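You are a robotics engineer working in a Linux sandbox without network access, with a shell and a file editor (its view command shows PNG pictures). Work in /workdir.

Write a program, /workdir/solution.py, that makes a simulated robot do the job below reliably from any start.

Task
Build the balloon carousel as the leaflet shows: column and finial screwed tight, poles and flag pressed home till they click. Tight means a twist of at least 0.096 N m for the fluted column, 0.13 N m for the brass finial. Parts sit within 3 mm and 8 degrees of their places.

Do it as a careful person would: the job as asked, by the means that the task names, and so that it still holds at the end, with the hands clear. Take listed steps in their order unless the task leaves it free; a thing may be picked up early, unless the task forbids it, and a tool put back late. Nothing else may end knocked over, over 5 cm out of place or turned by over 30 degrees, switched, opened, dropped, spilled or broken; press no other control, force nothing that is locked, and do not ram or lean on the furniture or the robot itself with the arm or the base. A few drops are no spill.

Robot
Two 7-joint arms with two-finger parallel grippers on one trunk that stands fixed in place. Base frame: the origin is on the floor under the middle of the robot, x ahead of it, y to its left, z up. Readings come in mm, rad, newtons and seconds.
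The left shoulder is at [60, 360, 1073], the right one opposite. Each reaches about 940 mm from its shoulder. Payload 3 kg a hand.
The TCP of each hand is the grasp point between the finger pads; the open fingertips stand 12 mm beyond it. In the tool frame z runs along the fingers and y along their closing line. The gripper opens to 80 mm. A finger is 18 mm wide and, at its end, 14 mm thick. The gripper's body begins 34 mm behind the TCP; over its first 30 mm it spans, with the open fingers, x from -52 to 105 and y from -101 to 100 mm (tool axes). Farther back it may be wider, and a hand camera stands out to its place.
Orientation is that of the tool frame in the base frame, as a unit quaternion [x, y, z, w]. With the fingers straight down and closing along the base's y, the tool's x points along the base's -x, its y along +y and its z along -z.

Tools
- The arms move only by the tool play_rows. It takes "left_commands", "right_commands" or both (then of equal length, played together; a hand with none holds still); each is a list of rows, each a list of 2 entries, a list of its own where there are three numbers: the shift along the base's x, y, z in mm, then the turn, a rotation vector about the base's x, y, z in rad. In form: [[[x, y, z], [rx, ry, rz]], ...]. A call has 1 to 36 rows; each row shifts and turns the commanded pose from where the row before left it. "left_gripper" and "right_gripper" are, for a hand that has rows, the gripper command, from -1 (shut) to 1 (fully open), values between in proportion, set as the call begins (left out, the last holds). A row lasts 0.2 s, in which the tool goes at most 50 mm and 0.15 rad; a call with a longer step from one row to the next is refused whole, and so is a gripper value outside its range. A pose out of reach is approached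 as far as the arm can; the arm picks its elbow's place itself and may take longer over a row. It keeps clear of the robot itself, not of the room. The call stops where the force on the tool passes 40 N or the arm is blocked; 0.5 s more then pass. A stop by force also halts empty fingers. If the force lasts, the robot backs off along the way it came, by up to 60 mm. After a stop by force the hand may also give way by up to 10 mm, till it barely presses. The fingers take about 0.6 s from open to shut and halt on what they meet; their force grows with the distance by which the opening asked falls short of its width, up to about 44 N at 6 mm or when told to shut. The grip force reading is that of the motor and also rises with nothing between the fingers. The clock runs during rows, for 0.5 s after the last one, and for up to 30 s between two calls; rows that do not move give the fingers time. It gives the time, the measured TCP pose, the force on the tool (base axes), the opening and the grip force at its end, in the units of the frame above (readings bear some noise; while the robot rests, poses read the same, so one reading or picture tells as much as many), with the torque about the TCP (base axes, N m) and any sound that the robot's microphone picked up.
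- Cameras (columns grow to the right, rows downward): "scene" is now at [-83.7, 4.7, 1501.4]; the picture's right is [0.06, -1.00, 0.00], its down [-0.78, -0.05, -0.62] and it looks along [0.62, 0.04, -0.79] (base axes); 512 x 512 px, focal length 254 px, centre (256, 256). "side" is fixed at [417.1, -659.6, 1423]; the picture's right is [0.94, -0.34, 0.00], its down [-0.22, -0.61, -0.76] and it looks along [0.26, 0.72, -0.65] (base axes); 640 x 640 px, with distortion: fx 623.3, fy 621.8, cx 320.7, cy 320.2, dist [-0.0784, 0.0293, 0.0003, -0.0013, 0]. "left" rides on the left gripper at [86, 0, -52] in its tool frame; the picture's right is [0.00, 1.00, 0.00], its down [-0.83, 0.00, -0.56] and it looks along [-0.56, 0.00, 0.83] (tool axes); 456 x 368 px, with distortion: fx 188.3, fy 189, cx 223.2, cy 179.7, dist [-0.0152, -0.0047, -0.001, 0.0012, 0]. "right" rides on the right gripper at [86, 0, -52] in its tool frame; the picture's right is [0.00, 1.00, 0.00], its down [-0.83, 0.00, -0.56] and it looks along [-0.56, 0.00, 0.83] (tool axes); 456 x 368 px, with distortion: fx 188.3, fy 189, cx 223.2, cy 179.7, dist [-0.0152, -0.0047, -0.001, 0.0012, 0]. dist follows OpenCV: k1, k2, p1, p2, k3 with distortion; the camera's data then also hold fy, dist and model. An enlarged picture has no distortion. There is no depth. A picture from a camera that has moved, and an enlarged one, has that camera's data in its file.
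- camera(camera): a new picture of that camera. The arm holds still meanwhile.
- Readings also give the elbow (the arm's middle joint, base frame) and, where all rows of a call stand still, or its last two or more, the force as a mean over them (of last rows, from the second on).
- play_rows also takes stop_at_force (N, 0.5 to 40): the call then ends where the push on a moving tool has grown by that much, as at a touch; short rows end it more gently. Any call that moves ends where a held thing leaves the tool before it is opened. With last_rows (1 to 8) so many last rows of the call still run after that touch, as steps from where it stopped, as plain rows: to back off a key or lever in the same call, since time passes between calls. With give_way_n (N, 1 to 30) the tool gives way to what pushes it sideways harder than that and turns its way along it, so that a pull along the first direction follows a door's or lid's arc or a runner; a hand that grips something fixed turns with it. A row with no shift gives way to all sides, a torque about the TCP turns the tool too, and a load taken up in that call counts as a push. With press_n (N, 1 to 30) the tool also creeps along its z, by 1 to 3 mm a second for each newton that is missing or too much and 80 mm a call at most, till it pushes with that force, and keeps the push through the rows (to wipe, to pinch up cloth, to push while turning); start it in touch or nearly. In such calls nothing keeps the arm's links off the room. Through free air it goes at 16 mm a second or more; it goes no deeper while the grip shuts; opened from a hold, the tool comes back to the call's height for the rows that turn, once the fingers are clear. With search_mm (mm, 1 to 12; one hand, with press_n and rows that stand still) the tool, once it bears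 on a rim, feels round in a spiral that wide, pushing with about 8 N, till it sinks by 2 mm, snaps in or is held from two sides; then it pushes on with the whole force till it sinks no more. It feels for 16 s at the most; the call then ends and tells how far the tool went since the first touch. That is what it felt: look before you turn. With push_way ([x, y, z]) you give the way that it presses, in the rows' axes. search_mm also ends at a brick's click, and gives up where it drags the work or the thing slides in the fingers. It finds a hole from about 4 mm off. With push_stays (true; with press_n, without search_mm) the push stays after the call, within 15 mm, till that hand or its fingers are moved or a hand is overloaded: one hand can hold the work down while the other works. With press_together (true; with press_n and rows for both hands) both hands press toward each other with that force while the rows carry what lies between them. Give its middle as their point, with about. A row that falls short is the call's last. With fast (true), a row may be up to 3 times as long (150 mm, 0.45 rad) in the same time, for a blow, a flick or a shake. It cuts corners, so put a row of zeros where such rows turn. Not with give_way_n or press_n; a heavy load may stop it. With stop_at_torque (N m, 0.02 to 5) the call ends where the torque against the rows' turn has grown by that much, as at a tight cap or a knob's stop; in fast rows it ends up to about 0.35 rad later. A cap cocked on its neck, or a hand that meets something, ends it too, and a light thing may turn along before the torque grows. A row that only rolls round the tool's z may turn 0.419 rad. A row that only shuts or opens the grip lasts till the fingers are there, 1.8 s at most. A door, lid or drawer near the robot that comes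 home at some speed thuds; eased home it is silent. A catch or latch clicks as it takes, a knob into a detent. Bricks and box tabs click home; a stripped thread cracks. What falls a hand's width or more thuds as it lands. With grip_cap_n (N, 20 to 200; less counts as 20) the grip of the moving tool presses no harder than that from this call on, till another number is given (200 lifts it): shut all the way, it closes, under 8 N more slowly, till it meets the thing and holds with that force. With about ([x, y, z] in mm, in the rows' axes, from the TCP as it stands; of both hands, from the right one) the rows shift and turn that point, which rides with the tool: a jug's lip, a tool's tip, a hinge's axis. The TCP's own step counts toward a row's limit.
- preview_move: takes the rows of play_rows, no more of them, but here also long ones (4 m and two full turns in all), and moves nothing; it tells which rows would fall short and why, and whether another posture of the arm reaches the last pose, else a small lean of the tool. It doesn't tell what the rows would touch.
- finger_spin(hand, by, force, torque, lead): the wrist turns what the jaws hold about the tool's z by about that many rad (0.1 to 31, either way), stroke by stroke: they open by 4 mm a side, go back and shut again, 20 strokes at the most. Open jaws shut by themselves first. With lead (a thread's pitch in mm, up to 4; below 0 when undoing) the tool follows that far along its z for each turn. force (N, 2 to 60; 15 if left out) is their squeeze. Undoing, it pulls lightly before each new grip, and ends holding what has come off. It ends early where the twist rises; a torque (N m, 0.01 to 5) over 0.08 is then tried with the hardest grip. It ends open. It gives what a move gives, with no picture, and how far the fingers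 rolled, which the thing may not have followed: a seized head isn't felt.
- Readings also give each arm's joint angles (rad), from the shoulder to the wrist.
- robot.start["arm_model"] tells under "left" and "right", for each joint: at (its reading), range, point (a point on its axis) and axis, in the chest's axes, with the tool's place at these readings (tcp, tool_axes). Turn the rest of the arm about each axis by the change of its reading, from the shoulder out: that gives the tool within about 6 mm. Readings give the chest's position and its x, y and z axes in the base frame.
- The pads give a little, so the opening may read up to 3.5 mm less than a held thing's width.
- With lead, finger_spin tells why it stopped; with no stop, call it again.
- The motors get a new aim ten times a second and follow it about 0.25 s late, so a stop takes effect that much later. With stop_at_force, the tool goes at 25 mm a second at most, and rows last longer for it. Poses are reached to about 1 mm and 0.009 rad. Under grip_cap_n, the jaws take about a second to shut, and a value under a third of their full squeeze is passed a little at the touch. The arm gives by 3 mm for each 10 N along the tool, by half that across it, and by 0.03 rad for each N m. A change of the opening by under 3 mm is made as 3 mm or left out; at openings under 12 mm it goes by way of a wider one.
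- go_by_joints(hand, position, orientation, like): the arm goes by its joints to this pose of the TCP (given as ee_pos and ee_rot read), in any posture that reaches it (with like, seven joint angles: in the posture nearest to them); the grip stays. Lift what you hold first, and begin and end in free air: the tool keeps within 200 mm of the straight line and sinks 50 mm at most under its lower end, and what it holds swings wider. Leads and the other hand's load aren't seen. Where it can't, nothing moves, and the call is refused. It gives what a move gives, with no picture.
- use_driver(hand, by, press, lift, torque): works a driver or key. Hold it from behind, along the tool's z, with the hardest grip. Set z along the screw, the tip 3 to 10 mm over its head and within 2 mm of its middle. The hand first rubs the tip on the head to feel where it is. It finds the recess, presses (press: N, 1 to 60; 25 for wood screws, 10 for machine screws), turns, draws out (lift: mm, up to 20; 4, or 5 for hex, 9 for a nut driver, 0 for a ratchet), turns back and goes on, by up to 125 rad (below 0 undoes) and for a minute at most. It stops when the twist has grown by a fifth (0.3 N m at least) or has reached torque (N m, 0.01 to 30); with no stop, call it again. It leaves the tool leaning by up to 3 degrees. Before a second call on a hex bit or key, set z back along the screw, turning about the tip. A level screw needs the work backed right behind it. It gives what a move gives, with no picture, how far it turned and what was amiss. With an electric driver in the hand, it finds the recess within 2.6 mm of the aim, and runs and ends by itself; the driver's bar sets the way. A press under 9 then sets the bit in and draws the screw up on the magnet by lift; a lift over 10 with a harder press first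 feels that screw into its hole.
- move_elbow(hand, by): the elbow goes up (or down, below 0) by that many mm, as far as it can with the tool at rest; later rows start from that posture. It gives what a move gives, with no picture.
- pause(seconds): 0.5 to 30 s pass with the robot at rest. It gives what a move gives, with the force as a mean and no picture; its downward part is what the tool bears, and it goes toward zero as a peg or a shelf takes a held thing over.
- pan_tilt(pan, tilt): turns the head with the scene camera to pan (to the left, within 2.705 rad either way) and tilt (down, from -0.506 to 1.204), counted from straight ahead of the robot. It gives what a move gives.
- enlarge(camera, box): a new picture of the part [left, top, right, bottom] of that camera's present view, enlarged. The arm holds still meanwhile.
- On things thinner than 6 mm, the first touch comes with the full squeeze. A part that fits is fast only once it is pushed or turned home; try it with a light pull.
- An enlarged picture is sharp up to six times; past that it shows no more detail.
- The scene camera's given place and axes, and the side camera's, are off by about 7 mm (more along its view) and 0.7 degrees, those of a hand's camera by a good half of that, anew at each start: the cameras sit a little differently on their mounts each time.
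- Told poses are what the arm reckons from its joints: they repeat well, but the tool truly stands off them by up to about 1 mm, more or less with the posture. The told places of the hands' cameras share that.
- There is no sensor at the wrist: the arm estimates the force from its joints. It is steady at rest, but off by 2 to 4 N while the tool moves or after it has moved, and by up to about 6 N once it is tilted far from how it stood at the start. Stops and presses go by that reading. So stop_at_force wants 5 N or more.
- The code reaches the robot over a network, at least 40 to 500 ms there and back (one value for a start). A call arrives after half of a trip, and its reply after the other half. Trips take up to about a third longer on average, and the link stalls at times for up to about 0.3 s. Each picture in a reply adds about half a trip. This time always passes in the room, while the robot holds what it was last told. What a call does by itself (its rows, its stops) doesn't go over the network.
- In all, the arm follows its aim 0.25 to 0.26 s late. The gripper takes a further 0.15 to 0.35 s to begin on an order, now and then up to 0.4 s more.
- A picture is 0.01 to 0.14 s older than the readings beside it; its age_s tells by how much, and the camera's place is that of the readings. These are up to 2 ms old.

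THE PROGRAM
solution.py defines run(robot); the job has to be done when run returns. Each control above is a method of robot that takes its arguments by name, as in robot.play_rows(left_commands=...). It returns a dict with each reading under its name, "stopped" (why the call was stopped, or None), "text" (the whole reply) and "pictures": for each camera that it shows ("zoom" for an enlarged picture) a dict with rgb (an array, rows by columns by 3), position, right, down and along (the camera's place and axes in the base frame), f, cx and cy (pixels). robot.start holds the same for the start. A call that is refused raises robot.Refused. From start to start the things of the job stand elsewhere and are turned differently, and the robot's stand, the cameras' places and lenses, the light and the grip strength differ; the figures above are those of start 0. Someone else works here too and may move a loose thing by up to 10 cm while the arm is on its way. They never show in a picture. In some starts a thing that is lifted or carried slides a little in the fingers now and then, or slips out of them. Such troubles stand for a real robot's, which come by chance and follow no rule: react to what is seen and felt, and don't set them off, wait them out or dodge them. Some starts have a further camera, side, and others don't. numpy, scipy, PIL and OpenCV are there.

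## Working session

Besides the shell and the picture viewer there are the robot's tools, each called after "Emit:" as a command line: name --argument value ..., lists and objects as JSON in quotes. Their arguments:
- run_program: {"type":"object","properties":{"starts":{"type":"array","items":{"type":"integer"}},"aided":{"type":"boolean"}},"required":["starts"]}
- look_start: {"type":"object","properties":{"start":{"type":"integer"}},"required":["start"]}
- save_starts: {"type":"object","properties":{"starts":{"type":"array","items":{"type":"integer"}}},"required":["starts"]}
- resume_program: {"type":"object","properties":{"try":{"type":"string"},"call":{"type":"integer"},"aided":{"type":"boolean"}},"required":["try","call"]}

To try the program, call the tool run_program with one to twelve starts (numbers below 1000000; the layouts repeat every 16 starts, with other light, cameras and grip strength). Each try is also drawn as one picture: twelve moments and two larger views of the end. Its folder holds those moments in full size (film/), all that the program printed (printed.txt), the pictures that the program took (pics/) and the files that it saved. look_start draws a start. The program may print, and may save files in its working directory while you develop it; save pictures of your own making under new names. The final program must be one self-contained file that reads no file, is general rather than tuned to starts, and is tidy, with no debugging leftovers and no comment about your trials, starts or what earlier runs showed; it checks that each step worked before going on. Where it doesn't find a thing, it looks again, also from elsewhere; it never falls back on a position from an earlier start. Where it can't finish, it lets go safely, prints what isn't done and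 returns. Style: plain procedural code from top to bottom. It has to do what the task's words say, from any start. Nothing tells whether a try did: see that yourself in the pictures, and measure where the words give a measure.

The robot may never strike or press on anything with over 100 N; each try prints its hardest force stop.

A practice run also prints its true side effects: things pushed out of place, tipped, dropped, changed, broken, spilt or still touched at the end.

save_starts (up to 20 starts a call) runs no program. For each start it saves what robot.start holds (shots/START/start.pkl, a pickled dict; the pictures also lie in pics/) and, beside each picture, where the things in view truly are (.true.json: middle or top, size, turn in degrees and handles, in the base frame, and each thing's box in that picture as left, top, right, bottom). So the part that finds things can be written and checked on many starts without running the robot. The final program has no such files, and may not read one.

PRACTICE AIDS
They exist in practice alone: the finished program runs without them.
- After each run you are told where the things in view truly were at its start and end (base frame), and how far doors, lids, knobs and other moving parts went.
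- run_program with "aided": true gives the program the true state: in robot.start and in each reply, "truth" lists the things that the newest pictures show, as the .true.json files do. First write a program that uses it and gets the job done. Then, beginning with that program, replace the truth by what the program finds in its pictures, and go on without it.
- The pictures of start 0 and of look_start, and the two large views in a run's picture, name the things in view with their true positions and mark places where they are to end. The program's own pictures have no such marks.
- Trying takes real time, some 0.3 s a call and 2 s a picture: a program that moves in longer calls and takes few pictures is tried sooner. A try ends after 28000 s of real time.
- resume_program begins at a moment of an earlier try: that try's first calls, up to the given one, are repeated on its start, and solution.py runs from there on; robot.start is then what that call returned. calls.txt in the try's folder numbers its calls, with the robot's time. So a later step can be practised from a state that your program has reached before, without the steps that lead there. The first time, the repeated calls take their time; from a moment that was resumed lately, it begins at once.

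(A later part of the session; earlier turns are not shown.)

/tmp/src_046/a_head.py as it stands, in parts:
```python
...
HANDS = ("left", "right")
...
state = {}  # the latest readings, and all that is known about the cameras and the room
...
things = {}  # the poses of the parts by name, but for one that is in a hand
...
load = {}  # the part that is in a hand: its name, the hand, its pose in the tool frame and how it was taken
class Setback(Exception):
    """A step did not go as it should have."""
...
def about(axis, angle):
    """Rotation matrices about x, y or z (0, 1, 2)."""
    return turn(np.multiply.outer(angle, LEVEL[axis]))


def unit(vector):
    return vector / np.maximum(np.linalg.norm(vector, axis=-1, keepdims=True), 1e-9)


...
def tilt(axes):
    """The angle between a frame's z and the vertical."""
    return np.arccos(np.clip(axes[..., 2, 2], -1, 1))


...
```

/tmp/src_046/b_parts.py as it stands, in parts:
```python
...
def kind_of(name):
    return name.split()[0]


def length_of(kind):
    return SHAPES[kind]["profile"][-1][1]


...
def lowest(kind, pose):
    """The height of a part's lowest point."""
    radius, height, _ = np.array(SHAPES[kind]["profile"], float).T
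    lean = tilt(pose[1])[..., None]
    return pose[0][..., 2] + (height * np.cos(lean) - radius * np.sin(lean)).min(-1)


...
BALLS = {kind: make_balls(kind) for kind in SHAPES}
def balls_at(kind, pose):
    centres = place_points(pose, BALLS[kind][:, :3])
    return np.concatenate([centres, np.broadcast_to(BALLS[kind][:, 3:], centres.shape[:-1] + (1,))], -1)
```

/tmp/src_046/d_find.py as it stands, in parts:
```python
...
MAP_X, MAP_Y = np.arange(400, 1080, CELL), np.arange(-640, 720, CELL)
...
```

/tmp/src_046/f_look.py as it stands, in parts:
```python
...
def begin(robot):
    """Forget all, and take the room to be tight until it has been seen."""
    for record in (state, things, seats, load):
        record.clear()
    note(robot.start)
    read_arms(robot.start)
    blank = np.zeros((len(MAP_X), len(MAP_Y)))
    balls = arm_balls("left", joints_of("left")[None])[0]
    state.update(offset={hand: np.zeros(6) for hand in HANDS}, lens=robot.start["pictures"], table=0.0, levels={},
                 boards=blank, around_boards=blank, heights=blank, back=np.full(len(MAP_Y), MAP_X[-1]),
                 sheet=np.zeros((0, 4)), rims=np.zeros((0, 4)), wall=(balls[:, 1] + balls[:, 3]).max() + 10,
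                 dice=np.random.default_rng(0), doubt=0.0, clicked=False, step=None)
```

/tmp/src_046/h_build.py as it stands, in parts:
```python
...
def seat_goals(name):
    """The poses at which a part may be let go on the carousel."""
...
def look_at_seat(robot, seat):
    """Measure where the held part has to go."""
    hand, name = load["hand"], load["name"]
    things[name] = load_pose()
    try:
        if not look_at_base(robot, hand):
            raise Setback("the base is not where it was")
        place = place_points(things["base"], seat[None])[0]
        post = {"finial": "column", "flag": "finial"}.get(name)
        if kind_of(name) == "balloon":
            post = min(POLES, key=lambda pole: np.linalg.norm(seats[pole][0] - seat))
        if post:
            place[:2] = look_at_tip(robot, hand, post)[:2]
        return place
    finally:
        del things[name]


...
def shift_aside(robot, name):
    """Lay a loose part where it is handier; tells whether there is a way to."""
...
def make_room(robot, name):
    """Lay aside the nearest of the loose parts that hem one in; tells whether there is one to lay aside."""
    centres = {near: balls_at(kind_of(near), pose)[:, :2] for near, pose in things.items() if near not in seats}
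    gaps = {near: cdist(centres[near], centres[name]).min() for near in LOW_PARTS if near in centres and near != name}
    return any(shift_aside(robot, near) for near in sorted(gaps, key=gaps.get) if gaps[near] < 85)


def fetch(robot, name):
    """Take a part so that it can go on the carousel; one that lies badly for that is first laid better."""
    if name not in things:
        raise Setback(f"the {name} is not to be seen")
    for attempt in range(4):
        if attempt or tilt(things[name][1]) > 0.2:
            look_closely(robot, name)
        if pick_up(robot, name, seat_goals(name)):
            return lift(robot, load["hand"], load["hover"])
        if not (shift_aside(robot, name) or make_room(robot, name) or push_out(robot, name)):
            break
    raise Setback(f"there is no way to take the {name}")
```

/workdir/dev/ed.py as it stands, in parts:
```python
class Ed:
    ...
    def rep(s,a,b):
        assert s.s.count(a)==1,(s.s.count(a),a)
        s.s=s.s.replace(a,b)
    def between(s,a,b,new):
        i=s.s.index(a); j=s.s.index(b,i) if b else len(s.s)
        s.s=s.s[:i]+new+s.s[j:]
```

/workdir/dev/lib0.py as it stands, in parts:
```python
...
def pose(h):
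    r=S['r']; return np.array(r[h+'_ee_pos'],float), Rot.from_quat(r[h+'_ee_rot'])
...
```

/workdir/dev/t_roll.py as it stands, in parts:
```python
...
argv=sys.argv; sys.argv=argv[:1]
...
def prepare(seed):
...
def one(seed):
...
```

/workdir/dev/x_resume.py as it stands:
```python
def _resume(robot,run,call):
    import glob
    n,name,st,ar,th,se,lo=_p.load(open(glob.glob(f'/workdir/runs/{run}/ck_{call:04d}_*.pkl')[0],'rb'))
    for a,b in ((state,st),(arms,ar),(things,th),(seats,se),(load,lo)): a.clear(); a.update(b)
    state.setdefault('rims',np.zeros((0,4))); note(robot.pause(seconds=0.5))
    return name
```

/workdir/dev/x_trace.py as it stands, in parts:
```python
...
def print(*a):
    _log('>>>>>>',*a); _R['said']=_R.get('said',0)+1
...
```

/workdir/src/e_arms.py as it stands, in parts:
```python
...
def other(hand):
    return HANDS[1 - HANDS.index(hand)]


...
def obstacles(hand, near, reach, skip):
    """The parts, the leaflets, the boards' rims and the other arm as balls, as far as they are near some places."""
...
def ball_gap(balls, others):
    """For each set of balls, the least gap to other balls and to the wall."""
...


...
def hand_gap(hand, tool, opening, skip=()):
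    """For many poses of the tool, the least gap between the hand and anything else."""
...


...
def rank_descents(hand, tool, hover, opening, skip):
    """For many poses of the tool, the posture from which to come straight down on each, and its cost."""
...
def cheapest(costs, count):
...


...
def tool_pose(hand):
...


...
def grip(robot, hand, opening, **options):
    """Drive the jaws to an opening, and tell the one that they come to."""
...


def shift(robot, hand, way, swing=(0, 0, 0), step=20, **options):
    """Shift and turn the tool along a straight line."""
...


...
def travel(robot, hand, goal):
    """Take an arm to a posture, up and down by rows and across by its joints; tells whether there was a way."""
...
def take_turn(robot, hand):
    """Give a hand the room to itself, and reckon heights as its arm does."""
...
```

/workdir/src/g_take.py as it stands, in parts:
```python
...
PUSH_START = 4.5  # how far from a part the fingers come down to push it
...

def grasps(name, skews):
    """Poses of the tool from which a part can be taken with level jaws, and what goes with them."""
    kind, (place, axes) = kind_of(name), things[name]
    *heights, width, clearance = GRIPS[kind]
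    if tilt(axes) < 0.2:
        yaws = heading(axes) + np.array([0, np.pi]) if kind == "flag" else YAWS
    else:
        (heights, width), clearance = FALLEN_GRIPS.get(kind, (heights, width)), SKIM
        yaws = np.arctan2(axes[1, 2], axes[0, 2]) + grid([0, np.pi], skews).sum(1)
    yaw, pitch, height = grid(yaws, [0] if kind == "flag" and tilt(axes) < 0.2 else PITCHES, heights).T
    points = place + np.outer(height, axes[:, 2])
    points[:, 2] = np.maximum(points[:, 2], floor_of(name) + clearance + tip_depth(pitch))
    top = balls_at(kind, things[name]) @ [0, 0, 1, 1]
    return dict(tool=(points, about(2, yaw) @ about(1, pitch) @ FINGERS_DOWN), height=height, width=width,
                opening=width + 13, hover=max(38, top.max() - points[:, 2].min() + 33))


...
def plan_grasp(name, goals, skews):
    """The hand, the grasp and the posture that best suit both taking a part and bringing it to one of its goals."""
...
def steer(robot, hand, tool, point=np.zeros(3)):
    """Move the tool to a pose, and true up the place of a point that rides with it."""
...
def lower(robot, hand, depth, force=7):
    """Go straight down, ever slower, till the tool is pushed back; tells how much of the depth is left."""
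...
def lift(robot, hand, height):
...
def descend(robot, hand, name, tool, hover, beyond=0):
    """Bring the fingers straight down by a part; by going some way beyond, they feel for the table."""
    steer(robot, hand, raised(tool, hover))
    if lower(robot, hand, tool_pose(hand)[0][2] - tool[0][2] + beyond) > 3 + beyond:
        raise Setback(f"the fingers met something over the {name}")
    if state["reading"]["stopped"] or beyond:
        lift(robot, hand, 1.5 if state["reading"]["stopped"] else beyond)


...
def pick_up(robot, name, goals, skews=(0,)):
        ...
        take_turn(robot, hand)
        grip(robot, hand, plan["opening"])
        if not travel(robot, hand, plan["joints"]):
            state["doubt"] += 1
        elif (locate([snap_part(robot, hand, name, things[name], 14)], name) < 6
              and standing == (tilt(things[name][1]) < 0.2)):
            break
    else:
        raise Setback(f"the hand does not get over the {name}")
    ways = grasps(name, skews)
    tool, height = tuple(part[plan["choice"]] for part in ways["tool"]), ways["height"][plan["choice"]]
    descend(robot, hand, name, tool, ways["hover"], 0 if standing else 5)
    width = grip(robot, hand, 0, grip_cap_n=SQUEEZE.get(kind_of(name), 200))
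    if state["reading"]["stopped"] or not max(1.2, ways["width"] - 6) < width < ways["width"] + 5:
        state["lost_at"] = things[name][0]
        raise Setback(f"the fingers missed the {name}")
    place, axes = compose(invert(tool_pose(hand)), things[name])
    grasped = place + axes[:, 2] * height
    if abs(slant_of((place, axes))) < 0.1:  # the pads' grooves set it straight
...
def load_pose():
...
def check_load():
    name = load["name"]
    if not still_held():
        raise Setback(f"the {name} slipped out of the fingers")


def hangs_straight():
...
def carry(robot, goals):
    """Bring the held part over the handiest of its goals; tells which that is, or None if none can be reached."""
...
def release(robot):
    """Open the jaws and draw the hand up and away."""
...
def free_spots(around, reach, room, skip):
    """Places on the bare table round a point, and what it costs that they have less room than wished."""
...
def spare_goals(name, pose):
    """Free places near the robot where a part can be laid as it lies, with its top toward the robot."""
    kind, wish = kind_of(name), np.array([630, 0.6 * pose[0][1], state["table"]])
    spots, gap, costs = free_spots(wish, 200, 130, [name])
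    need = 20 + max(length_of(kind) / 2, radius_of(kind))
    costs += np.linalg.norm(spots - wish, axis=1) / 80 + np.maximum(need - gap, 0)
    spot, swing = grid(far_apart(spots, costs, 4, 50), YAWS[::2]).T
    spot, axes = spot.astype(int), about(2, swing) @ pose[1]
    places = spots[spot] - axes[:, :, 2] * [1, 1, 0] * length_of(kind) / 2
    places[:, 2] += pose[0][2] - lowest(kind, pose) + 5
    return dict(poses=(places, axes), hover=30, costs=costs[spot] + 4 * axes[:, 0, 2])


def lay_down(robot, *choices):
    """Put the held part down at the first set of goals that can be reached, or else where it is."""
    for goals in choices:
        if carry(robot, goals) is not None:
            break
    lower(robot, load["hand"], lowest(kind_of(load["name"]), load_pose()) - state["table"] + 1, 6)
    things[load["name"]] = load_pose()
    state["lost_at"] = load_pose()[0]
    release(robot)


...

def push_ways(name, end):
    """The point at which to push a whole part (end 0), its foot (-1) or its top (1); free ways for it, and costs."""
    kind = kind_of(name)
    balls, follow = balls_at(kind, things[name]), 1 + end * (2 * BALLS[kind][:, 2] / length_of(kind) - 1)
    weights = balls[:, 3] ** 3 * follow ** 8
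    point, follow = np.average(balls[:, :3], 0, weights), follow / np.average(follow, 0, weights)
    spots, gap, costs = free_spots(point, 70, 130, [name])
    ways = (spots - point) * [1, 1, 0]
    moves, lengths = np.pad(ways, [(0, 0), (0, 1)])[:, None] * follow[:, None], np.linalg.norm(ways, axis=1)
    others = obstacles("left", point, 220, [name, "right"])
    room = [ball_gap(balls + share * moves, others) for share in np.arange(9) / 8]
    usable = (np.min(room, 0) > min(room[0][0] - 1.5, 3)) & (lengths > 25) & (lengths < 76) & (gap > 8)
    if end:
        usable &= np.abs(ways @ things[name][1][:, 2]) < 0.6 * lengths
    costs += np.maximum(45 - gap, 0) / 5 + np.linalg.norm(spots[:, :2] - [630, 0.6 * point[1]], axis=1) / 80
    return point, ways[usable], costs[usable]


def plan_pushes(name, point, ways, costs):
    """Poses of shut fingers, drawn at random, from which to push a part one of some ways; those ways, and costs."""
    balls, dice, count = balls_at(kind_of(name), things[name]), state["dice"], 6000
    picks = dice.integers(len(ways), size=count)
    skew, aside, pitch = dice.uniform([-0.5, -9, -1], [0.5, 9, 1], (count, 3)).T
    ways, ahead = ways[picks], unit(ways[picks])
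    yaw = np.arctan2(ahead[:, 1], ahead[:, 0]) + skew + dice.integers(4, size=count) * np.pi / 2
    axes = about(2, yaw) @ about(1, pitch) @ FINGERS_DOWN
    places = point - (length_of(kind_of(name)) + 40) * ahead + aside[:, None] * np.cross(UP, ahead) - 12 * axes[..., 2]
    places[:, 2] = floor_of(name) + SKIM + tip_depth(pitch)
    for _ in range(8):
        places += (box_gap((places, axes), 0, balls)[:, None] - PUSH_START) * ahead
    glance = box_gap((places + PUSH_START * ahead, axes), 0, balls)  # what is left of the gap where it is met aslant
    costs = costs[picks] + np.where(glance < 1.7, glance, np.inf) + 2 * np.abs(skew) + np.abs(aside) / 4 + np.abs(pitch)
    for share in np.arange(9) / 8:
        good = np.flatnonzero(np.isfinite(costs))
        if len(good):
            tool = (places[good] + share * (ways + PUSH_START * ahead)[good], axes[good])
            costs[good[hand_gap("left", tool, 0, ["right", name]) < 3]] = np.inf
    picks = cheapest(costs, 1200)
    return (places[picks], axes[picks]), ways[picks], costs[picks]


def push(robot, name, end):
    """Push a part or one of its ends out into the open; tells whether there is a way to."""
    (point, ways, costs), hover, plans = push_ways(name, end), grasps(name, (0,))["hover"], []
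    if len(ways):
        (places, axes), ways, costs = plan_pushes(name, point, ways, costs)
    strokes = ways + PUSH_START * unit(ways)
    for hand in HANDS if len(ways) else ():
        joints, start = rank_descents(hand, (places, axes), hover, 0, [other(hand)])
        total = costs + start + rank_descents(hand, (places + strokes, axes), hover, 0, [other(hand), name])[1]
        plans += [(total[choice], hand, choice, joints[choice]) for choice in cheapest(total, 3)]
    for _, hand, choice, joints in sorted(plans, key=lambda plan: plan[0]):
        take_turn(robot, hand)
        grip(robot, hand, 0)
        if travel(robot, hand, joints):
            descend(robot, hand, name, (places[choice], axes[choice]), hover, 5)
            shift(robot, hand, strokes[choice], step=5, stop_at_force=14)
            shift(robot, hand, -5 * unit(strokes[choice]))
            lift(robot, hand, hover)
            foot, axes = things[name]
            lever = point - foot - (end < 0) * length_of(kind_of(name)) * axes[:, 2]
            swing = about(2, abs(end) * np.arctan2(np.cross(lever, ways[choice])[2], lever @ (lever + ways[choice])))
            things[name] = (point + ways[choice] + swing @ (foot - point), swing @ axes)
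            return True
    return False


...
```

```bash
cd /workdir && cat dev/t_roll.py; grep -c . /tmp/roll0.txt; grep FAIL /tmp/roll0.txt | cut -c1-200
```

```text
import sys
argv=sys.argv; sys.argv=argv[:1]
exec(open('/workdir/dev/t_mc.py').read())
CKS=[f for f in sorted(glob.glob('/workdir/runs/032*/ck_*.pkl')+glob.glob('/workdir/runs/046*/ck_*.pkl')) if not any(w in f for w in ('_put','setback','_end','canopy','start89'))]
def roll(name,dice):
    kind=kind_of(name); origin=things.pop(name)[0]
    O=np.concatenate([known_balls([]),state['rims'],state['sheet']]); O=O[O[:,2]<state['table']+60]
    def free(p,R,m):
        B=balls_at(kind,(p,R))
        return ((cdist(B[:,:3],O[:,:3])-B[:,3:]-O[:,3]).min()>m and on_map(state['heights'],B[:,:3]).max()==0 and (B[:,1]+B[:,3]).max()<state['wall']-4
                and np.linalg.norm((B[:,:2]-things['base'][0][:2]),axis=1).min()>60)
    for _ in range(999):
        R=lying(kind,dice); p=origin+dice.random()**2*0.6*(things['base'][0]-origin)+dice.normal(0,35,3)
        p-=R[:,2]*length_of(kind)/2; p[2]=0; p[2]=state['table']-lowest(kind,(p,R))
        if not free(p,R,1): continue
        way=unit(np.cross(R[:,2],UP))*dice.choice([-1,1])
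        for _ in range(int(dice.exponential(25 if kind=='flag' else 70)/2)):
            if not free(p+2*way,R,0): break
            p=p+2*way
        m=p+R[:,2]*length_of(kind)/2
        if state['front']+8<m[0]<930 and m[1]>-420: things[name]=(p,R); return
    raise RuntimeError
def prepare(seed):
    dice=np.random.default_rng(seed); kind=('column','pole','balloon','finial','flag','balloon')[seed%6]
    f=dice.choice([f for f in CKS if '_'+kind in f.split('/')[-1]])
    n,name,st,ar,th,se,lo=pickle.load(open(f,'rb'))
    for a,b in ((state,st),(arms,ar),(things,th),(seats,se),(load,{})): a.clear(); a.update(b)
    state['reading']=dict(state['reading'],stopped=None); state['dice']=np.random.default_rng(0)
    if name in seats or name not in things: return None,None,None
    roll(name,dice)
    if kind=='pole':
        order_poles(); name=[p for p in POLES if p not in seats and tilt(things[p][1])>.2][0]
        for p in POLES:
            if p not in seats and p!=name:
                seats[p]=(seat_goals(p)['seats'][0],LEVEL); set_base(things['base'])
    r=Kin(state['reading']); r.say=False
    return r,name,f
def one(seed):
    LOG.clear(); W[0]=0; t0=time.process_time(); r,name,f=prepare(seed)
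    if not r: return None
    at=things[name]; mid=at[0]+at[1][:,2]*length_of(kind_of(name))/2; ok=False
    d=mid-things['base'][0]
    for failures in range(4):
        try:
            if failures: back_off(r)
            state['step']=name
            if not seats and not load: bring_base_near(r)
            if not load: fetch(r,name)
            ok=True; break
        except Setback as ex:
            LOG.append('!! '+str(ex)); state['doubt']+=.7
            if 'no way to take' in str(ex) and not any(l.endswith('True') for l in LOG): break
        except Exception:
            LOG.append(traceback.format_exc()); break
    return 'ok' if ok else 'FAIL',seed,name,f.split('/')[-2],mid[:2].round(),f'z{np.degrees(np.arctan2(at[1][1,2],at[1][0,2])):.0f}',f'base {np.linalg.norm(d[:2]):.0f}@{np.degrees(np.arctan2(d[1],d[0])):.0f} wall {state["wall"]-mid[1]:.0f} back {np.interp(mid[1],MAP_Y,state["back"])-mid[0]:.0f}',f'{time.process_time()-t0:.0f}s','|',' ; '.join(l.split()[0]+' '+l.split()[-1] for l in LOG[:10])
if __name__=='__main__' and len(argv)>1:
    from multiprocessing import Pool
    seeds=range(int(argv[1]),int(argv[2])) if argv[1]!='-' else map(int,argv[2:])
    with Pool(2) as p:
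        for o in p.imap_unordered(one,seeds):
            if o: print(*o,flush=True)
179
FAIL 3 finial 046_start95 [698. 107.] z95 base 100@90 wall 385 back 197 6s | !! finial ; !! finial ; !! finial ; !! finial
FAIL 15 finial 046_start98 [751. 405.] z-33 base 403@80 wall 87 back 325 0s | shift_aside False ; shift_aside False ; push_out False ; !! finial
FAIL 13 pole 4 046_start97 [ 824. -138.] z-34 base 208@-41 wall 630 back 80 19s | shift_aside False ; shift_aside True ; shift_aside True ; shift_aside True ; shift_aside True ; !! 4 ; shift_aside Tru
FAIL 27 finial 032_start76 [901. 169.] z73 base 250@30 wall 375 back 6 1s | shift_aside False ; push_out False ; !! finial
FAIL 52 flag 046_start99 [880. 339.] z-130 base 343@50 wall 205 back 196 2s | shift_aside False ; push_out False ; !! flag
FAIL 49 pole 4 032_start76 [807. -69.] z158 base 169@-43 wall 613 back 95 13s | shift_aside False ; shift_aside True ; shift_aside False ; push_out False ; !! 4 ; shift_aside False ; push_out False ; 
FAIL 67 pole 4 046_start95 [685. -63.] z-6 base 71@-101 wall 555 back 208 14s | shift_aside False ; shift_aside True ; shift_aside False ; shift_aside True ; shift_aside False ; push_out False ; !! 4 
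FAIL 83 balloon blue 046_start93 [ 814. -117.] z96 base 216@-51 wall 709 back 262 2s | shift_aside False ; push_out False ; !! blue
FAIL 86 balloon green 046_start98 [891. -87.] z70 base 234@-24 wall 579 back 17 1s | shift_aside False ; push_out False ; !! green
FAIL 84 column 046_start92 [763. 219.] z154 base 192@66 wall 321 back 149 52s | shift_aside False ; shift_aside True ; shift_aside False ; shift_aside True ; shift_aside False ; shift_aside True ; shi
FAIL 105 finial 032_start84 [647.  33.] z38 base 75@151 wall 455 back 257 2s | shift_aside False ; push_out False ; !! finial
FAIL 107 balloon green 032_start78 [767.  58.] z89 base 107@0 wall 482 back 309 2s | shift_aside False ; push_out False ; !! green
FAIL 96 column 046_start96 [844.  82.] z79 base 207@15 wall 410 back 102 74s | shift_aside False ; shift_aside True ; shift_aside False ; push_out True ; shift_aside False ; push_out True ; shift_asid
FAIL 113 balloon green 032_start84 [729. -87.] z61 base 88@-79 wall 575 back 177 2s | shift_aside False ; push_out False ; !! green
FAIL 111 finial 032_start91 [715. 237.] z-40 base 228@65 wall 251 back 185 6s | shift_aside False ; shift_aside False ; push_out True ; shift_aside False ; shift_aside False ; push_out False ; !! fini
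FAIL 117 finial 032_start79 [889. 112.] z63 base 219@29 wall 380 back 6 2s | shift_aside False ; push_out False ; !! finial
FAIL 122 balloon blue 046_start96 [ 919. -171.] z70 base 340@-36 wall 663 back 13 1s | shift_aside False ; push_out False ; !! blue
FAIL 121 pole 4 032_start84 [740. -69.] z-166 base 72@-68 wall 557 back 167 12s | shift_aside False ; shift_aside True ; shift_aside False ; push_out False ; !! 4 ; shift_aside False ; push_out False 
FAIL 151 pole 4 046_start93 [725. -10.] z21 base 76@-54 wall 602 back 351 2s | shift_aside False ; push_out False ; !! 4
FAIL 155 balloon red 032_start79 [701. -74.] z28 base 85@-87 wall 566 back 190 9s | shift_aside False ; shift_aside True ; shift_aside False ; push_out False ; !! red ; shift_aside False ; push_out Fa
FAIL 163 pole 4 032_start88 [ 595. -197.] z14 base 152@-94 wall 637 back 481 11s | shift_aside False ; shift_aside True ; shift_aside False ; push_out False ; !! 4 ; shift_aside False ; push_out False
FAIL 171 finial 046_start95 [739.  72.] z158 base 77@58 wall 420 back 156 19s | shift_aside False ; push_out True ; shift_aside False ; push_out False ; !! finial ; shift_aside False ; push_out False 
```

```bash
cd /workdir && cp -r src /tmp/src_047 && python3 - <<'EOF'
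import sys
sys.path.insert(0,'/workdir/dev')
from ed import Ed
with Ed('src/g_take.py') as e:
    e.rep('''    if state["reading"]["stopped"] or beyond:
        lift(robot, hand, 1.5 if state["reading"]["stopped"] else beyond)
''','''    touch = tool_pose(hand)
    if state["reading"]["stopped"]:
        lift(robot, hand, 1.5)
    elif beyond:  # the arm may be strained against the table
        lift(robot, hand, 2 * beyond)
        steer(robot, hand, (np.r_[tool[0][:2], touch[0][2] + 1.5], tool[1]))
''')
    e.between('def push_ways(name, end):','def plan_pushes(','''def pushed(name, point, way, end):
    """Where a part comes to lie when a point of it is pushed some way; pushed by an end, it swings round the other."""
    foot, axes = things[name]
    lever = point - foot - (end < 0) * length_of(kind_of(name)) * axes[:, 2]
    swing = about(2, abs(end) * np.arctan2(np.cross(lever, way)[2], lever @ (lever + way)))
    return point + way + swing @ (foot - point), swing @ axes


def jaws_fit(name, pose):
    """Whether there is room for a hand to take a part that lies at a pose."""
    ways = grasps(name, (0,), pose)
    return hand_gap("left", ways["tool"], ways["opening"], ["right", name]).max() > 6


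def push_ways(name, end):
    """The point at which to push a whole part (end 0), its foot (-1) or its top (1); free ways for it, and costs."""
    kind = kind_of(name)
    balls, follow = balls_at(kind, things[name]), 1 + end * (2 * BALLS[kind][:, 2] / length_of(kind) - 1)
    weights = balls[:, 3] ** 3 * follow ** 8
    point, follow = np.average(balls[:, :3], 0, weights), follow / np.average(follow, 0, weights)
    spots, gap, costs = free_spots(point, 70, 130, [name])
    ways = (spots - point) * [1, 1, 0]
    moves, lengths = np.pad(ways, [(0, 0), (0, 1)])[:, None] * follow[:, None], np.linalg.norm(ways, axis=1)
    others = obstacles("left", point, 220, [name, "right"])
    room = [ball_gap(balls + share * moves, others) for share in np.arange(9) / 8]
    usable = (np.min(room, 0) > min(room[0][0] - 1.5, 3)) & (lengths > 25) & (lengths < 76) & (gap > 8)
    if end:
        usable &= np.abs(ways @ things[name][1][:, 2]) < 0.6 * lengths
    costs += np.maximum(45 - gap, 0) / 5 + np.linalg.norm(spots[:, :2] - [630, 0.6 * point[1]], axis=1) / 80
    hemmed = [not jaws_fit(name, pushed(name, point, way, end)) for way in ways[usable]]
    return point, ways[usable], costs[usable] + 6 * np.array(hemmed) + abs(end)


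''')
    e.between('def push(robot, name, end):',None,'''def rank_pushes(name, end, hover):
    """The best few pushes at a part or one of its ends, by either hand."""
    (point, ways, costs), plans = push_ways(name, end), []
    if len(ways):
        (places, axes), ways, costs = plan_pushes(name, point, ways, costs)
    strokes = ways + PUSH_START * unit(ways)
    for hand in HANDS if len(ways) else ():
        joints, start = rank_descents(hand, (places, axes), hover, 0, [other(hand)])
        total = costs + start + rank_descents(hand, (places + strokes, axes), hover, 0, [other(hand), name])[1]
        plans += [dict(cost=total[pick], hand=hand, joints=joints[pick], tool=(places[pick], axes[pick]),
                       stroke=strokes[pick], after=pushed(name, point, ways[pick], end)) for pick in cheapest(total, 3)]
    return plans


def push_out(robot, name):
    """Push a part that the jaws don't get round out into the open; tells whether there is a way to."""
    long, hover = length_of(kind_of(name)) > 100 and tilt(things[name][1]) > 1, grasps(name, (0,))["hover"]
    plans = [plan for end in ((0, -1, 1) if long else (0,)) for plan in rank_pushes(name, end, hover)]
    for plan in sorted(plans, key=lambda plan: plan["cost"]):
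        hand = plan["hand"]
        take_turn(robot, hand)
        grip(robot, hand, 0)
        if travel(robot, hand, plan["joints"]):
            descend(robot, hand, name, plan["tool"], hover, 5)
            if not shift(robot, hand, plan["stroke"], step=5, stop_at_force=14)["stopped"]:
                things[name] = plan["after"]
            shift(robot, hand, -5 * unit(plan["stroke"]))
            lift(robot, hand, hover)
            return True
    return False
''')
    e.rep('''def grasps(name, skews):
    """Poses of the tool from which a part can be taken with level jaws, and what goes with them."""
    kind, (place, axes) = kind_of(name), things[name]
''','''def grasps(name, skews, pose=None):
    """Poses of the tool from which a part can be taken with level jaws, and what goes with them."""
    kind, (place, axes) = kind_of(name), pose or things[name]
''')
    e.rep('''    top = balls_at(kind, things[name]) @ [0, 0, 1, 1]''','''    top = balls_at(kind, (place, axes)) @ [0, 0, 1, 1]''')
EOF
awk 'length>120' src/*.py; cat dev/t_mc.py | head -70; (time python3 dev/t_roll.py - 3 15 13 27 52 49 67 83 86 84 105 107 96 113 111 117 122 121 151 155 163 171) 2>&1 | cut -c1-260
```

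```text
import os
for k in ('OMP_NUM_THREADS','OPENBLAS_NUM_THREADS','MKL_NUM_THREADS'): os.environ[k]='1'
exec(open('/workdir/dev/fake.py').read())
cv2.setNumThreads(1)
import traceback
RUNS=sorted(r for r in os.listdir('/workdir/runs') if r[:3] in('027','028'))
class Kin(Fake):
    Refused=KeyError
    def set(s,h,q):
        r=Fake.set(s,h,q); r['stopped']=None; r['text']=''; return r
    def play_rows(s,**k):
        h='left' if 'left_commands' in k else 'right'; rows=np.array(k[h+'_commands']); q=joints_of(h)[None]; p,R=tool_pose(h); s.r=dict(state['reading'])
        if rows.any():
            for i,(d,w) in enumerate(rows):
                p=p+d; R=turn(w)@R
                if i%4==3 or i==len(rows)-1:
                    q0=q; q=solve_joints(h,(p[None],R[None]),q)[0]; q[:,6]=q0[:,6]+wrap(q[:,6]-q0[:,6])
        if h+'_gripper' in k: s.r[h+'_opening']=max(40*(k[h+'_gripper']+1),W[0])
        if 'press_n' in k: state['clicked']=True
        return s.set(h,q[0])
    def pause(s,seconds): return dict(state['reading'],stopped=None)
W=[0]; LOG=[]
def snap(*a): return None
def locate(v,n): return 0
def look_at_base(*a): return True
def look_at_tip(r,h,name): return things[name][0]+UP*length_of(kind_of(name))
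def look_at_load(r): pass
def gauge(robot,hand,name):
    eye = compose(tool_pose(hand), (CAMERA_AT, CAMERA_AXES))[0]
    if unit(eye - things[name][0] - length_of(kind_of(name)) * UP)[2] > 0.95: return False
    set_seat(name,0); return True
def run_down(*a): pass
def tighten(robot,hand,name): shift(robot,hand,np.zeros(3),-0.5*UP); return 1
def take_stock(*a): pass
_descend=descend
def descend(robot,hand,name,tool,hover,beyond=0):
    W[0]=grasps(name,(0,))['width'] if opening_of(hand)>7 else 0; _descend(robot,hand,name,tool,hover,beyond)
_release=release
def release(r): W[0]=0; _release(r)
def logged(n):
    f=globals()[n]
    def g(r,name):
        at=things[name]; out=f(r,name); LOG.append(f"{n} {name} {at[0][:2].round()} z{np.degrees(np.arctan2(at[1][1,2],at[1][0,2])):.0f} t{np.degrees(tilt(at[1])):.0f} {out}"); return out
    globals()[n]=g
logged('shift_aside'); logged('push_out')
def lying(kind,dice):
    if kind=='flag': return about(2,dice.uniform(0,7))@about(1,dice.choice([1.6,1.78]))@about(2,dice.choice([-1.57,1.57]))
    return about(2,dice.uniform(0,7))@about(1,LYING[kind])
def scatter(name,dice,lie,near=None):
    kind=kind_of(name); things.pop(name,None)
    for _ in range(2000):
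        R=lying(kind,dice) if lie else about(2,dice.uniform(0,7))
        lo,hi={'balloon':(-340,80),'canopy':(150,380),'finial':(-30,440),'flag':(80,450)}.get(kind,(-300,400))
        p=np.array([dice.uniform(535,895),dice.uniform(lo,hi),0.])
        if kind=='canopy': p[0]=dice.uniform(590,800)
        if near is not None: p[:2]=near[:2]+dice.normal(0,45,2)
        if min(np.linalg.norm(p+[0,0,740]-arms[h]['point'][0]) for h in HANDS)>935 or (p[0]>865 and p[1]>300): continue
        p[2]=state['table']-lowest(kind,(p,R)); B=balls_at(kind,(p,R))
        O=np.concatenate([balls_at(kind_of(n),q) for n,q in things.items()]+[state['rims'],state['sheet']])
        if (cdist(B[:,:2],O[O[:,2]<state['table']+60][:,:2])-B[:,3:]-O[O[:,2]<state['table']+60][:,3]).min()>(2 if lie else 12) and on_map(state['heights'],B[:,:3]).max()==0 and B[:,1].max()<state['wall']-45 and B[:,0].min()>state['front']+10 and (B[:,0]<np.interp(B[:,1],MAP_Y,state['back'])).all():
            things[name]=(p,R); return
    raise RuntimeError('no room')
def setup(seed):
    dice=np.random.default_rng(seed); run=RUNS[seed%len(RUNS)]; f=f'/tmp/mc_{run}.pkl'
    if not os.path.exists(f):
        import re as _re
        n=int(sorted(glob.glob(f'/workdir/runs/{run}/ck_*'))[0].split('ck_')[1][:4]); load_ck(run,n)
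        C=[c for c in calls(run) if c['name']=='enlarge' and 'out' in c]; V=[view_at(run,c['n']) for c in C[:16]]
        b=[t for t in truths(int(run.split('start')[1])) if t['name']=='carousel base'][0]
        things['base']=(np.r_[b['centre'][:2],state['table']],things['base'][1]); map_table(V)
ok 15 finial 046_start98 [751. 405.] z-33 base 403@80 wall 87 back 325 2s | shift_aside False ; shift_aside False ; push_out True
FAIL 3 finial 046_start95 [698. 107.] z95 base 100@90 wall 385 back 197 6s | !! finial ; !! finial ; !! finial ; !! finial
FAIL 27 finial 032_start76 [901. 169.] z73 base 250@30 wall 375 back 6 2s | shift_aside False ; push_out False ; !! finial
FAIL 52 flag 046_start99 [880. 339.] z-130 base 343@50 wall 205 back 196 15s | shift_aside False ; push_out True ; shift_aside False ; push_out True ; shift_aside False ; push_out False ; !! flag ; shift_aside False ; push_out False ; !! flag
FAIL 13 pole 4 046_start97 [ 824. -138.] z-34 base 208@-41 wall 630 back 80 25s | shift_aside False ; shift_aside True ; shift_aside True ; shift_aside True ; shift_aside True ; !! 4 ; shift_aside True ; shift_aside True ; shift_aside True ; shift_aside True
ok 49 pole 4 032_start76 [807. -69.] z158 base 169@-43 wall 613 back 95 11s | shift_aside False ; shift_aside True ; shift_aside False ; push_out True
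ok 83 balloon blue 046_start93 [ 814. -117.] z96 base 216@-51 wall 709 back 262 9s | shift_aside False ; push_out True ; shift_aside False ; push_out True ; shift_aside True ; shift_aside True ; !! blue
FAIL 86 balloon green 046_start98 [891. -87.] z70 base 234@-24 wall 579 back 17 2s | shift_aside False ; push_out False ; !! green
ok 67 pole 4 046_start95 [685. -63.] z-6 base 71@-101 wall 555 back 208 18s | shift_aside False ; shift_aside True ; shift_aside False ; shift_aside True ; shift_aside False ; push_out True ; shift_aside True ; !! 4 ; shift_aside True
FAIL 105 finial 032_start84 [647.  33.] z38 base 75@151 wall 455 back 257 3s | shift_aside False ; push_out False ; !! finial
FAIL 107 balloon green 032_start78 [767.  58.] z89 base 107@0 wall 482 back 309 15s | shift_aside False ; push_out True ; shift_aside False ; push_out False ; !! green ; shift_aside False ; push_out False ; !! green ; shift_aside False ; push_out False
FAIL 84 column 046_start92 [763. 219.] z154 base 192@66 wall 321 back 149 63s | shift_aside False ; shift_aside True ; shift_aside False ; shift_aside True ; shift_aside False ; shift_aside True ; shift_aside False ; shift_aside True ; !! column ; shift_aside 
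ok 113 balloon green 032_start84 [729. -87.] z61 base 88@-79 wall 575 back 177 11s | shift_aside False ; push_out True ; shift_aside False ; push_out False ; !! green ; shift_aside False ; push_out True ; shift_aside True
ok 111 finial 032_start91 [715. 237.] z-40 base 228@65 wall 251 back 185 4s | shift_aside False ; shift_aside False ; push_out True ; shift_aside False ; shift_aside False ; push_out True
FAIL 117 finial 032_start79 [889. 112.] z63 base 219@29 wall 380 back 6 2s | shift_aside False ; push_out False ; !! finial
FAIL 122 balloon blue 046_start96 [ 919. -171.] z70 base 340@-36 wall 663 back 13 2s | shift_aside False ; push_out False ; !! blue
FAIL 121 pole 4 032_start84 [740. -69.] z-166 base 72@-68 wall 557 back 167 33s | shift_aside False ; shift_aside True ; shift_aside False ; push_out False ; !! 4 ; shift_aside False ; push_out False ; !! 4 ; shift_aside False ; push_out False
ok 151 pole 4 046_start93 [725. -10.] z21 base 76@-54 wall 602 back 351 12s | shift_aside False ; push_out True ; shift_aside False ; push_out True ; shift_aside True
ok 155 balloon red 032_start79 [701. -74.] z28 base 85@-87 wall 566 back 190 19s | shift_aside False ; shift_aside True ; shift_aside False ; push_out True ; shift_aside True ; shift_aside True ; !! red ; shift_aside True ; shift_aside True ; shift_aside True
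ok 163 pole 4 032_start88 [ 595. -197.] z14 base 152@-94 wall 637 back 481 15s | shift_aside False ; shift_aside True ; shift_aside False ; push_out True
ok 171 finial 046_start95 [739.  72.] z158 base 77@58 wall 420 back 156 11s | shift_aside False ; push_out True ; shift_aside False ; push_out True ; !! finial
FAIL 96 column 046_start96 [844.  82.] z79 base 207@15 wall 410 back 102 216s | shift_aside False ; shift_aside True ; shift_aside False ; push_out True ; shift_aside False ; shift_aside True ; shift_aside False ; push_out True ; !! column ; shift_aside False

real	4m47.441s
user	7m59.749s
sys	0m17.057s
```

```bash
cd /workdir && cat > /tmp/r1.py <<'EOF'
import sys
seeds=list(map(int,sys.argv[1:])); sys.argv=sys.argv[:1]
exec(open('/workdir/dev/t_roll.py').read())
for s in seeds:
    o=one(s); print(o[:7]); print('\n'.join(LOG[:24]))
    print({n:(p[0].round().tolist(),round(float(np.degrees(tilt(p[1]))))) for n,p in things.items()}, 'wall',state['wall'],'front',state['front'])
EOF
python3 /tmp/r1.py 3 13 84 155 2>&1 | cut -c1-700
```

```text
('FAIL', 3, 'finial', '046_start95', array([698., 107.]), 'z95', 'base 100@90 wall 385 back 197')
!! the hand does not get over the finial
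!! the hand does not get over the finial
!! the hand does not get over the finial
!! the hand does not get over the finial
{'base': ([698.0, 7.0, 720.0], 0), 'flag': ([556.0, 168.0, 728.0], 101), 'column': ([698.0, 7.0, 762.0], 0), 'pole 1': ([742.0, 22.0, 751.0], 0), 'pole 2': ([713.0, -37.0, 751.0], 0), 'pole 3': ([683.0, 50.0, 751.0], 0), 'pole 4': ([655.0, -8.0, 751.0], 0), 'balloon red': ([655.0, -8.0, 780.0], 0), 'balloon blue': ([683.0, 50.0, 780.0], 0), 'balloon yellow': ([713.0, -37.0, 780.0], 0), 'balloon green': ([742.0, 22.0, 780.0], 0), 'canopy': ([698.0, 7.0, 854.0], 0), 'finial': ([699.0, 93.0, 732.0], 90)} wall 492.0 front 524.0
('FAIL', 13, 'pole 4', '046_start97', array([ 824., -138.]), 'z-34', 'base 208@-41 wall 630 back 80')
shift_aside pole 4 [ 773. -105.] z-34 t92 False
shift_aside balloon red [864. -85.] z75 t0 True
shift_aside pole 4 [ 773. -105.] z-34 t92 True
shift_aside pole 4 [ 805. -122.] z116 t91 True
shift_aside pole 4 [ 817. -118.] z116 t91 True
!! there is no way to take the pole 4
shift_aside pole 4 [ 827. -125.] z116 t91 True
shift_aside pole 4 [ 817. -120.] z116 t91 True
shift_aside pole 4 [ 827. -126.] z116 t91 True
shift_aside pole 4 [ 817. -121.] z116 t91 True
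!! there is no way to take the pole 4
shift_aside pole 4 [ 817. -117.] z116 t91 True
shift_aside pole 4 [ 827. -125.] z116 t91 True
shift_aside pole 4 [ 817. -120.] z116 t91 True
shift_aside pole 4 [ 827. -126.] z116 t91 True
!! there is no way to take the pole 4
shift_aside pole 4 [ 817. -120.] z116 t91 True
shift_aside pole 4 [ 817. -117.] z116 t91 True
shift_aside pole 4 [ 827. -125.] z116 t91 True
shift_aside pole 4 [ 817. -119.] z116 t91 True
!! there is no way to take the pole 4
{'base': ([668.0, -0.0, 719.0], 0), 'canopy': ([687.0, 259.0, 719.0], 0), 'balloon blue': ([539.0, -4.0, 719.0], 0), 'balloon yellow': ([637.0, -95.0, 718.0], 0), 'balloon green': ([838.0, -306.0, 719.0], 0), 'finial': ([690.0, 103.0, 717.0], 0), 'flag': ([867.0, 268.0, 728.0], 100), 'column': ([668.0, -0.0, 761.0], 0), 'pole 1': ([704.0, 29.0, 750.0], 0), 'pole 2': ([697.0, -36.0, 750.0], 0), 'pole 3': ([639.0, 35.0, 750.0], 0), 'balloon red': ([570.0, 139.0, 718.0], 0), 'pole 4': ([827.0, -126.0, 725.0], 91)} wall 492.0 front 524.0
('FAIL', 84, 'column', '046_start92', array([763., 219.]), 'z154', 'base 192@66 wall 321 back 149')
shift_aside column [826. 188.] z154 t90 False
shift_aside canopy [638. 370.] z-159 t0 True
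shift_aside column [826. 188.] z154 t90 False
shift_aside canopy [600. 332.] z-159 t0 True
shift_aside column [826. 188.] z154 t90 False
shift_aside canopy [600. 329.] z-159 t0 True
shift_aside column [826. 188.] z154 t90 False
shift_aside canopy [600. 337.] z-159 t0 True
!! there is no way to take the column
shift_aside column [826. 188.] z154 t90 False
shift_aside canopy [600. 332.] z-159 t0 True
shift_aside column [826. 188.] z154 t90 False
shift_aside canopy [600. 330.] z-99 t0 True
shift_aside column [826. 188.] z154 t90 False
shift_aside canopy [600. 338.] z-129 t0 True
shift_aside column [826. 188.] z154 t90 False
shift_aside canopy [600. 333.] z-39 t0 True
!! there is no way to take the column
shift_aside column [826. 188.] z154 t90 False
shift_aside canopy [600. 330.] z-69 t0 True
shift_aside column [826. 188.] z154 t90 False
shift_aside canopy [600. 338.] z-99 t0 True
shift_aside column [826. 188.] z154 t90 False
shift_aside canopy [600. 333.] z141 t0 True
{'base': ([684.0, 44.0, 720.0], 0), 'balloon red': ([738.0, -281.0, 719.0], 0), 'balloon blue': ([536.0, 129.0, 720.0], 0), 'balloon yellow': ([878.0, -226.0, 719.0], 0), 'balloon green': ([869.0, -163.0, 719.0], 0), 'finial': ([852.0, 318.0, 720.0], 0), 'flag': ([750.0, 455.0, 726.0], 76), 'pole 1': ([676.0, -79.0, 726.0], 0), 'pole 2': ([735.0, -89.0, 725.0], 0), 'pole 3': ([794.0, -100.0, 726.0], 0), 'pole 4': ([617.0, -68.0, 726.0], 0), 'column': ([826.0, 188.0, 732.0], 90), 'canopy': ([600.0, 333.0, 719.0], 0)} wall 540.0 front 524.0
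('ok', 155, 'balloon red', '032_start79', array([701., -74.]), 'z28', 'base 85@-87 wall 566 back 190')
shift_aside balloon red [680. -86.] z28 t77 False
shift_aside balloon green [768. -64.] z113 t0 True
shift_aside balloon red [680. -86.] z28 t77 False
push_out balloon red [680. -86.] z28 t77 True
shift_aside balloon red [ 750. -106.] z28 t77 True
shift_aside balloon red [ 641. -116.] z148 t77 True
!! there is no way to take the balloon red
shift_aside balloon red [ 641. -122.] z148 t77 True
shift_aside balloon red [ 641. -116.] z148 t77 True
shift_aside balloon red [ 641. -123.] z148 t77 True
shift_aside balloon red [ 641. -116.] z148 t77 True
!! there is no way to take the balloon red
shift_aside balloon red [ 641. -123.] z148 t77 True
shift_aside balloon red [641. -92.] z-152 t77 True
shift_aside balloon red [641. -94.] z-152 t77 True
{'base': ([697.0, 11.0, 719.0], 0), 'canopy': ([605.0, 321.0, 720.0], 0), 'balloon blue': ([601.0, 53.0, 721.0], 0), 'balloon yellow': ([561.0, -51.0, 721.0], 0), 'finial': ([780.0, 199.0, 719.0], 0), 'flag': ([556.0, 168.0, 728.0], 102), 'column': ([697.0, 11.0, 761.0], 0), 'pole 1': ([737.0, 34.0, 750.0], 0), 'pole 2': ([720.0, -29.0, 750.0], 0), 'pole 3': ([674.0, 50.0, 750.0], 0), 'pole 4': ([657.0, -13.0, 750.0], 0), 'balloon green': ([580.0, -199.0, 718.0], 0)} wall 492.0 front 524.0
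```

```bash
cd /workdir && python3 - <<'EOF'
import sys
sys.path.insert(0,'/workdir/dev')
from ed import Ed
with Ed('src/g_take.py') as e:
    e.rep('''    else:
        raise Setback(f"the hand does not get over the {name}")
    ways = grasps(name, skews)''','''    else:
        return False
    ways = grasps(name, skews)''')
    e.rep('''    costs += np.linalg.norm(spots - wish, axis=1) / 80 + np.maximum(need - gap, 0)
''','''    costs += np.linalg.norm(spots - wish, axis=1) / 80 + np.maximum(need - gap, 0)
    for place in state["laid"].get(name, ()):  # it would not be moved again if it had lain well there
        costs += 4 * (np.linalg.norm((spots - place)[:, :2], axis=1) < 70)
''')
    e.rep('''    things[load["name"]] = load_pose()
    state["lost_at"] = load_pose()[0]
    release(robot)''','''    things[name] = load_pose()
    state["lost_at"] = things[name][0] + things[name][1][:, 2] * length_of(kind_of(name)) / 2
    state["laid"].setdefault(name, []).append(state["lost_at"])
    release(robot)''')
    e.rep('''    for goals in choices:
        if carry(robot, goals) is not None:
            break
    lower(robot, load["hand"], lowest(kind_of(load["name"]), load_pose()) - state["table"] + 1, 6)''','''    name = load["name"]
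    for goals in choices:
        if carry(robot, goals) is not None:
            break
    lower(robot, load["hand"], lowest(kind_of(name), load_pose()) - state["table"] + 1, 6)''')
with Ed('src/h_build.py') as e:
    e.rep('''        if not (shift_aside(robot, name) or make_room(robot, name) or push_out(robot, name)):
            break''','''        remedies = (shift_aside, push_out, make_room) if attempt % 2 else (shift_aside, make_room, push_out)
        if not any(remedy(robot, name) for remedy in remedies):
            break''')
with Ed('src/f_look.py') as e:
    e.rep('''doubt=0.0, clicked=False, step=None)''','''doubt=0.0, clicked=False, step=None, laid={})''')
EOF
sed -i "s/state\['reading'\]=dict(state\['reading'\],stopped=None); state\['dice'\]/state['laid']={}; state['reading']=dict(state['reading'],stopped=None); state['dice']/" dev/t_roll.py
sed -i "s/state.setdefault('rims',np.zeros((0,4)))/state.setdefault('laid',{}); state.setdefault('rims',np.zeros((0,4)))/" dev/fake.py dev/x_resume.py
sed -i "s/for failures in range(4):/for failures in range(6):/" dev/t_roll.py
awk 'length>120' src/*.py; (time python3 dev/t_roll.py - 3 13 84 96 155 83 171 113 67) 2>&1 | cut -c1-300
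```

```text
ok 3 finial 046_start95 [698. 107.] z95 base 100@90 wall 385 back 197 7s | shift_aside False ; push_out True
ok 13 pole 4 046_start97 [ 824. -138.] z-34 base 208@-41 wall 630 back 80 14s | shift_aside False ; shift_aside True ; shift_aside True ; shift_aside True ; shift_aside True ; !! 4 ; shift_aside True ; shift_aside True ; shift_aside True ; shift_aside True
ok 84 column 046_start92 [763. 219.] z154 base 192@66 wall 321 back 149 23s | shift_aside False ; shift_aside True ; shift_aside False ; push_out True
ok 155 balloon red 032_start79 [701. -74.] z28 base 85@-87 wall 566 back 190 10s | shift_aside False ; shift_aside True ; shift_aside False ; push_out True ; shift_aside True ; shift_aside True ; !! red
ok 83 balloon blue 046_start93 [ 814. -117.] z96 base 216@-51 wall 709 back 262 9s | shift_aside False ; push_out True ; shift_aside False ; push_out True ; shift_aside True ; shift_aside True ; !! blue
ok 171 finial 046_start95 [739.  72.] z158 base 77@58 wall 420 back 156 15s | shift_aside False ; push_out True ; shift_aside False ; push_out True ; shift_aside False ; push_out True
ok 113 balloon green 032_start84 [729. -87.] z61 base 88@-79 wall 575 back 177 11s | shift_aside False ; push_out True ; shift_aside False ; push_out False ; !! green ; shift_aside False ; push_out True ; shift_aside True
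ok 67 pole 4 046_start95 [685. -63.] z-6 base 71@-101 wall 555 back 208 11s | shift_aside False ; shift_aside True ; shift_aside False ; push_out True ; shift_aside True
FAIL 96 column 046_start96 [844.  82.] z79 base 207@15 wall 410 back 102 297s | shift_aside False ; shift_aside True ; shift_aside False ; push_out True ; shift_aside False ; shift_aside True ; shift_aside False ; push_out True ; !! column ; shift_aside False

real	5m16.770s
user	6m25.202s
sys	0m13.391s
```

```bash
cd /workdir && cat > /tmp/r2.py <<'EOF'
import sys
seed=int(sys.argv[1]); sys.argv=sys.argv[:1]
exec(open('/workdir/dev/t_roll.py').read())
r,name,f=prepare(seed)
def show(fn):
    img=np.full((1100,1900,3),255,np.uint8); P=lambda x,y:(int((560-y)*1.9),int((1050-x)*1.9))
    X,Y=np.meshgrid(MAP_X,MAP_Y,indexing='ij')
    for x,y in zip(X[state['heights']>0],Y[state['heights']>0]): cv2.circle(img,P(x,y),3,(200,220,240),-1)
    for b in np.concatenate([state['sheet'],state['rims']]): cv2.circle(img,P(b[0],b[1]),max(1,int(b[3]*1.9)),(150,150,150),1)
    for n,p in things.items():
        for b in balls_at(kind_of(n),p): cv2.circle(img,P(b[0],b[1]),max(1,int(b[3]*1.9)),(0,0,255) if n==name else (160,80,0),1)
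    cv2.imwrite(fn,cv2.resize(img,None,fx=.6,fy=.6,interpolation=cv2.INTER_AREA))
show('/tmp/a.png')
for i in range(4):
    t=time.process_time()
    hover=grasps(name,(0,))['hover']
    for end in (0,-1,1):
        point,ways,costs=push_ways(name,end)
        pl=rank_pushes(name,end,hover)
        print(end,point.round(),len(ways),np.sort(costs)[:3].round(1) if len(ways) else '',[(round(p['cost'],1),p['hand'],p['stroke'].round().tolist()) for p in sorted(pl,key=lambda p:p['cost'])[:2]])
    print(push_out(r,name),things[name][0].round(),np.degrees(np.arctan2(things[name][1][1,2],things[name][1][0,2])).round(),jaws_fit(name,things[name]),time.process_time()-t)
    print(plan_grasp(name,seat_goals(name),(0,)) is not None, plan_grasp(name,spare_goals(name,things[name]),np.arange(-2,3)*.4) is not None)
show('/tmp/b.png')
cv2.imwrite('/tmp/v.png',np.vstack([cv2.imread('/tmp/a.png'),cv2.imread('/tmp/b.png')]))
EOF
python3 /tmp/r2.py 96
```

```text
0 [841.  65. 732.] 70 [10.2 10.5 10.6] [(np.float64(18.7), 'left', [22.0, 34.0, -0.0]), (np.float64(19.1), 'left', [23.0, 23.0, -0.0])]
-1 [835.  34. 732.] 49 [12.2 12.3 12.4] [(np.float64(22.2), 'left', [34.0, 0.0, -0.0]), (np.float64(23.3), 'left', [34.0, 0.0, -0.0])]
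1 [851. 116. 732.] 48 [10.9 11.1 11.2] [(np.float64(18.6), 'left', [34.0, 0.0, -0.0]), (np.float64(18.7), 'left', [34.0, 11.0, -0.0])]
True [841.  44. 732.] 79.0 False 54.729579684
False False
0 [851.  95. 732.] 58 [10.2 10.4 10.5] [(np.float64(18.3), 'left', [11.0, -44.0, -0.0]), (np.float64(19.1), 'left', [11.0, -34.0, -0.0])]
-1 [845.  64. 732.] 49 [11.4 11.4 11.4] [(np.float64(20.8), 'left', [34.0, 11.0, -0.0]), (np.float64(21.3), 'left', [34.0, 11.0, -0.0])]
1 [861. 146. 732.] 26 [11.2 11.6 11.7] [(np.float64(18.6), 'left', [23.0, -23.0, -0.0]), (np.float64(18.9), 'left', [23.0, -23.0, -0.0])]
True [851.  14. 732.] 79.0 False 49.369397633000005
False False
0 [861.  65. 732.] 60 [10.2 10.5 10.7] [(np.float64(23.2), 'left', [32.0, 54.0, -0.0]), (np.float64(23.2), 'left', [23.0, -23.0, -0.0])]
-1 [855.  34. 732.] 36 [12.1 12.3 12.7] [(np.float64(26.6), 'left', [34.0, 11.0, -0.0]), (np.float64(26.8), 'left', [23.0, -23.0, -0.0])]
1 [871. 116. 732.] 31 [10.2 10.5 10.5] [(np.float64(22.9), 'left', [34.0, 0.0, -0.0]), (np.float64(23.0), 'left', [34.0, 11.0, -0.0])]
True [855.  22. 732.] 64.0 False 38.227114149
False False
0 [878.  69. 732.] 60 [9.4 9.5 9.9] [(np.float64(23.5), 'left', [23.0, 23.0, -0.0]), (np.float64(23.8), 'left', [0.0, -34.0, -0.0])]
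-1 [864.  41. 732.] 34 [11.5 11.9 12.1] [(np.float64(28.2), 'left', [23.0, -23.0, -0.0]), (np.float64(28.2), 'left', [23.0, -23.0, -0.0])]
1 [901. 116. 732.] 19 [10. 10. 10.] []
True [855.  -8. 732.] 64.0 False 24.791112231
False False
```

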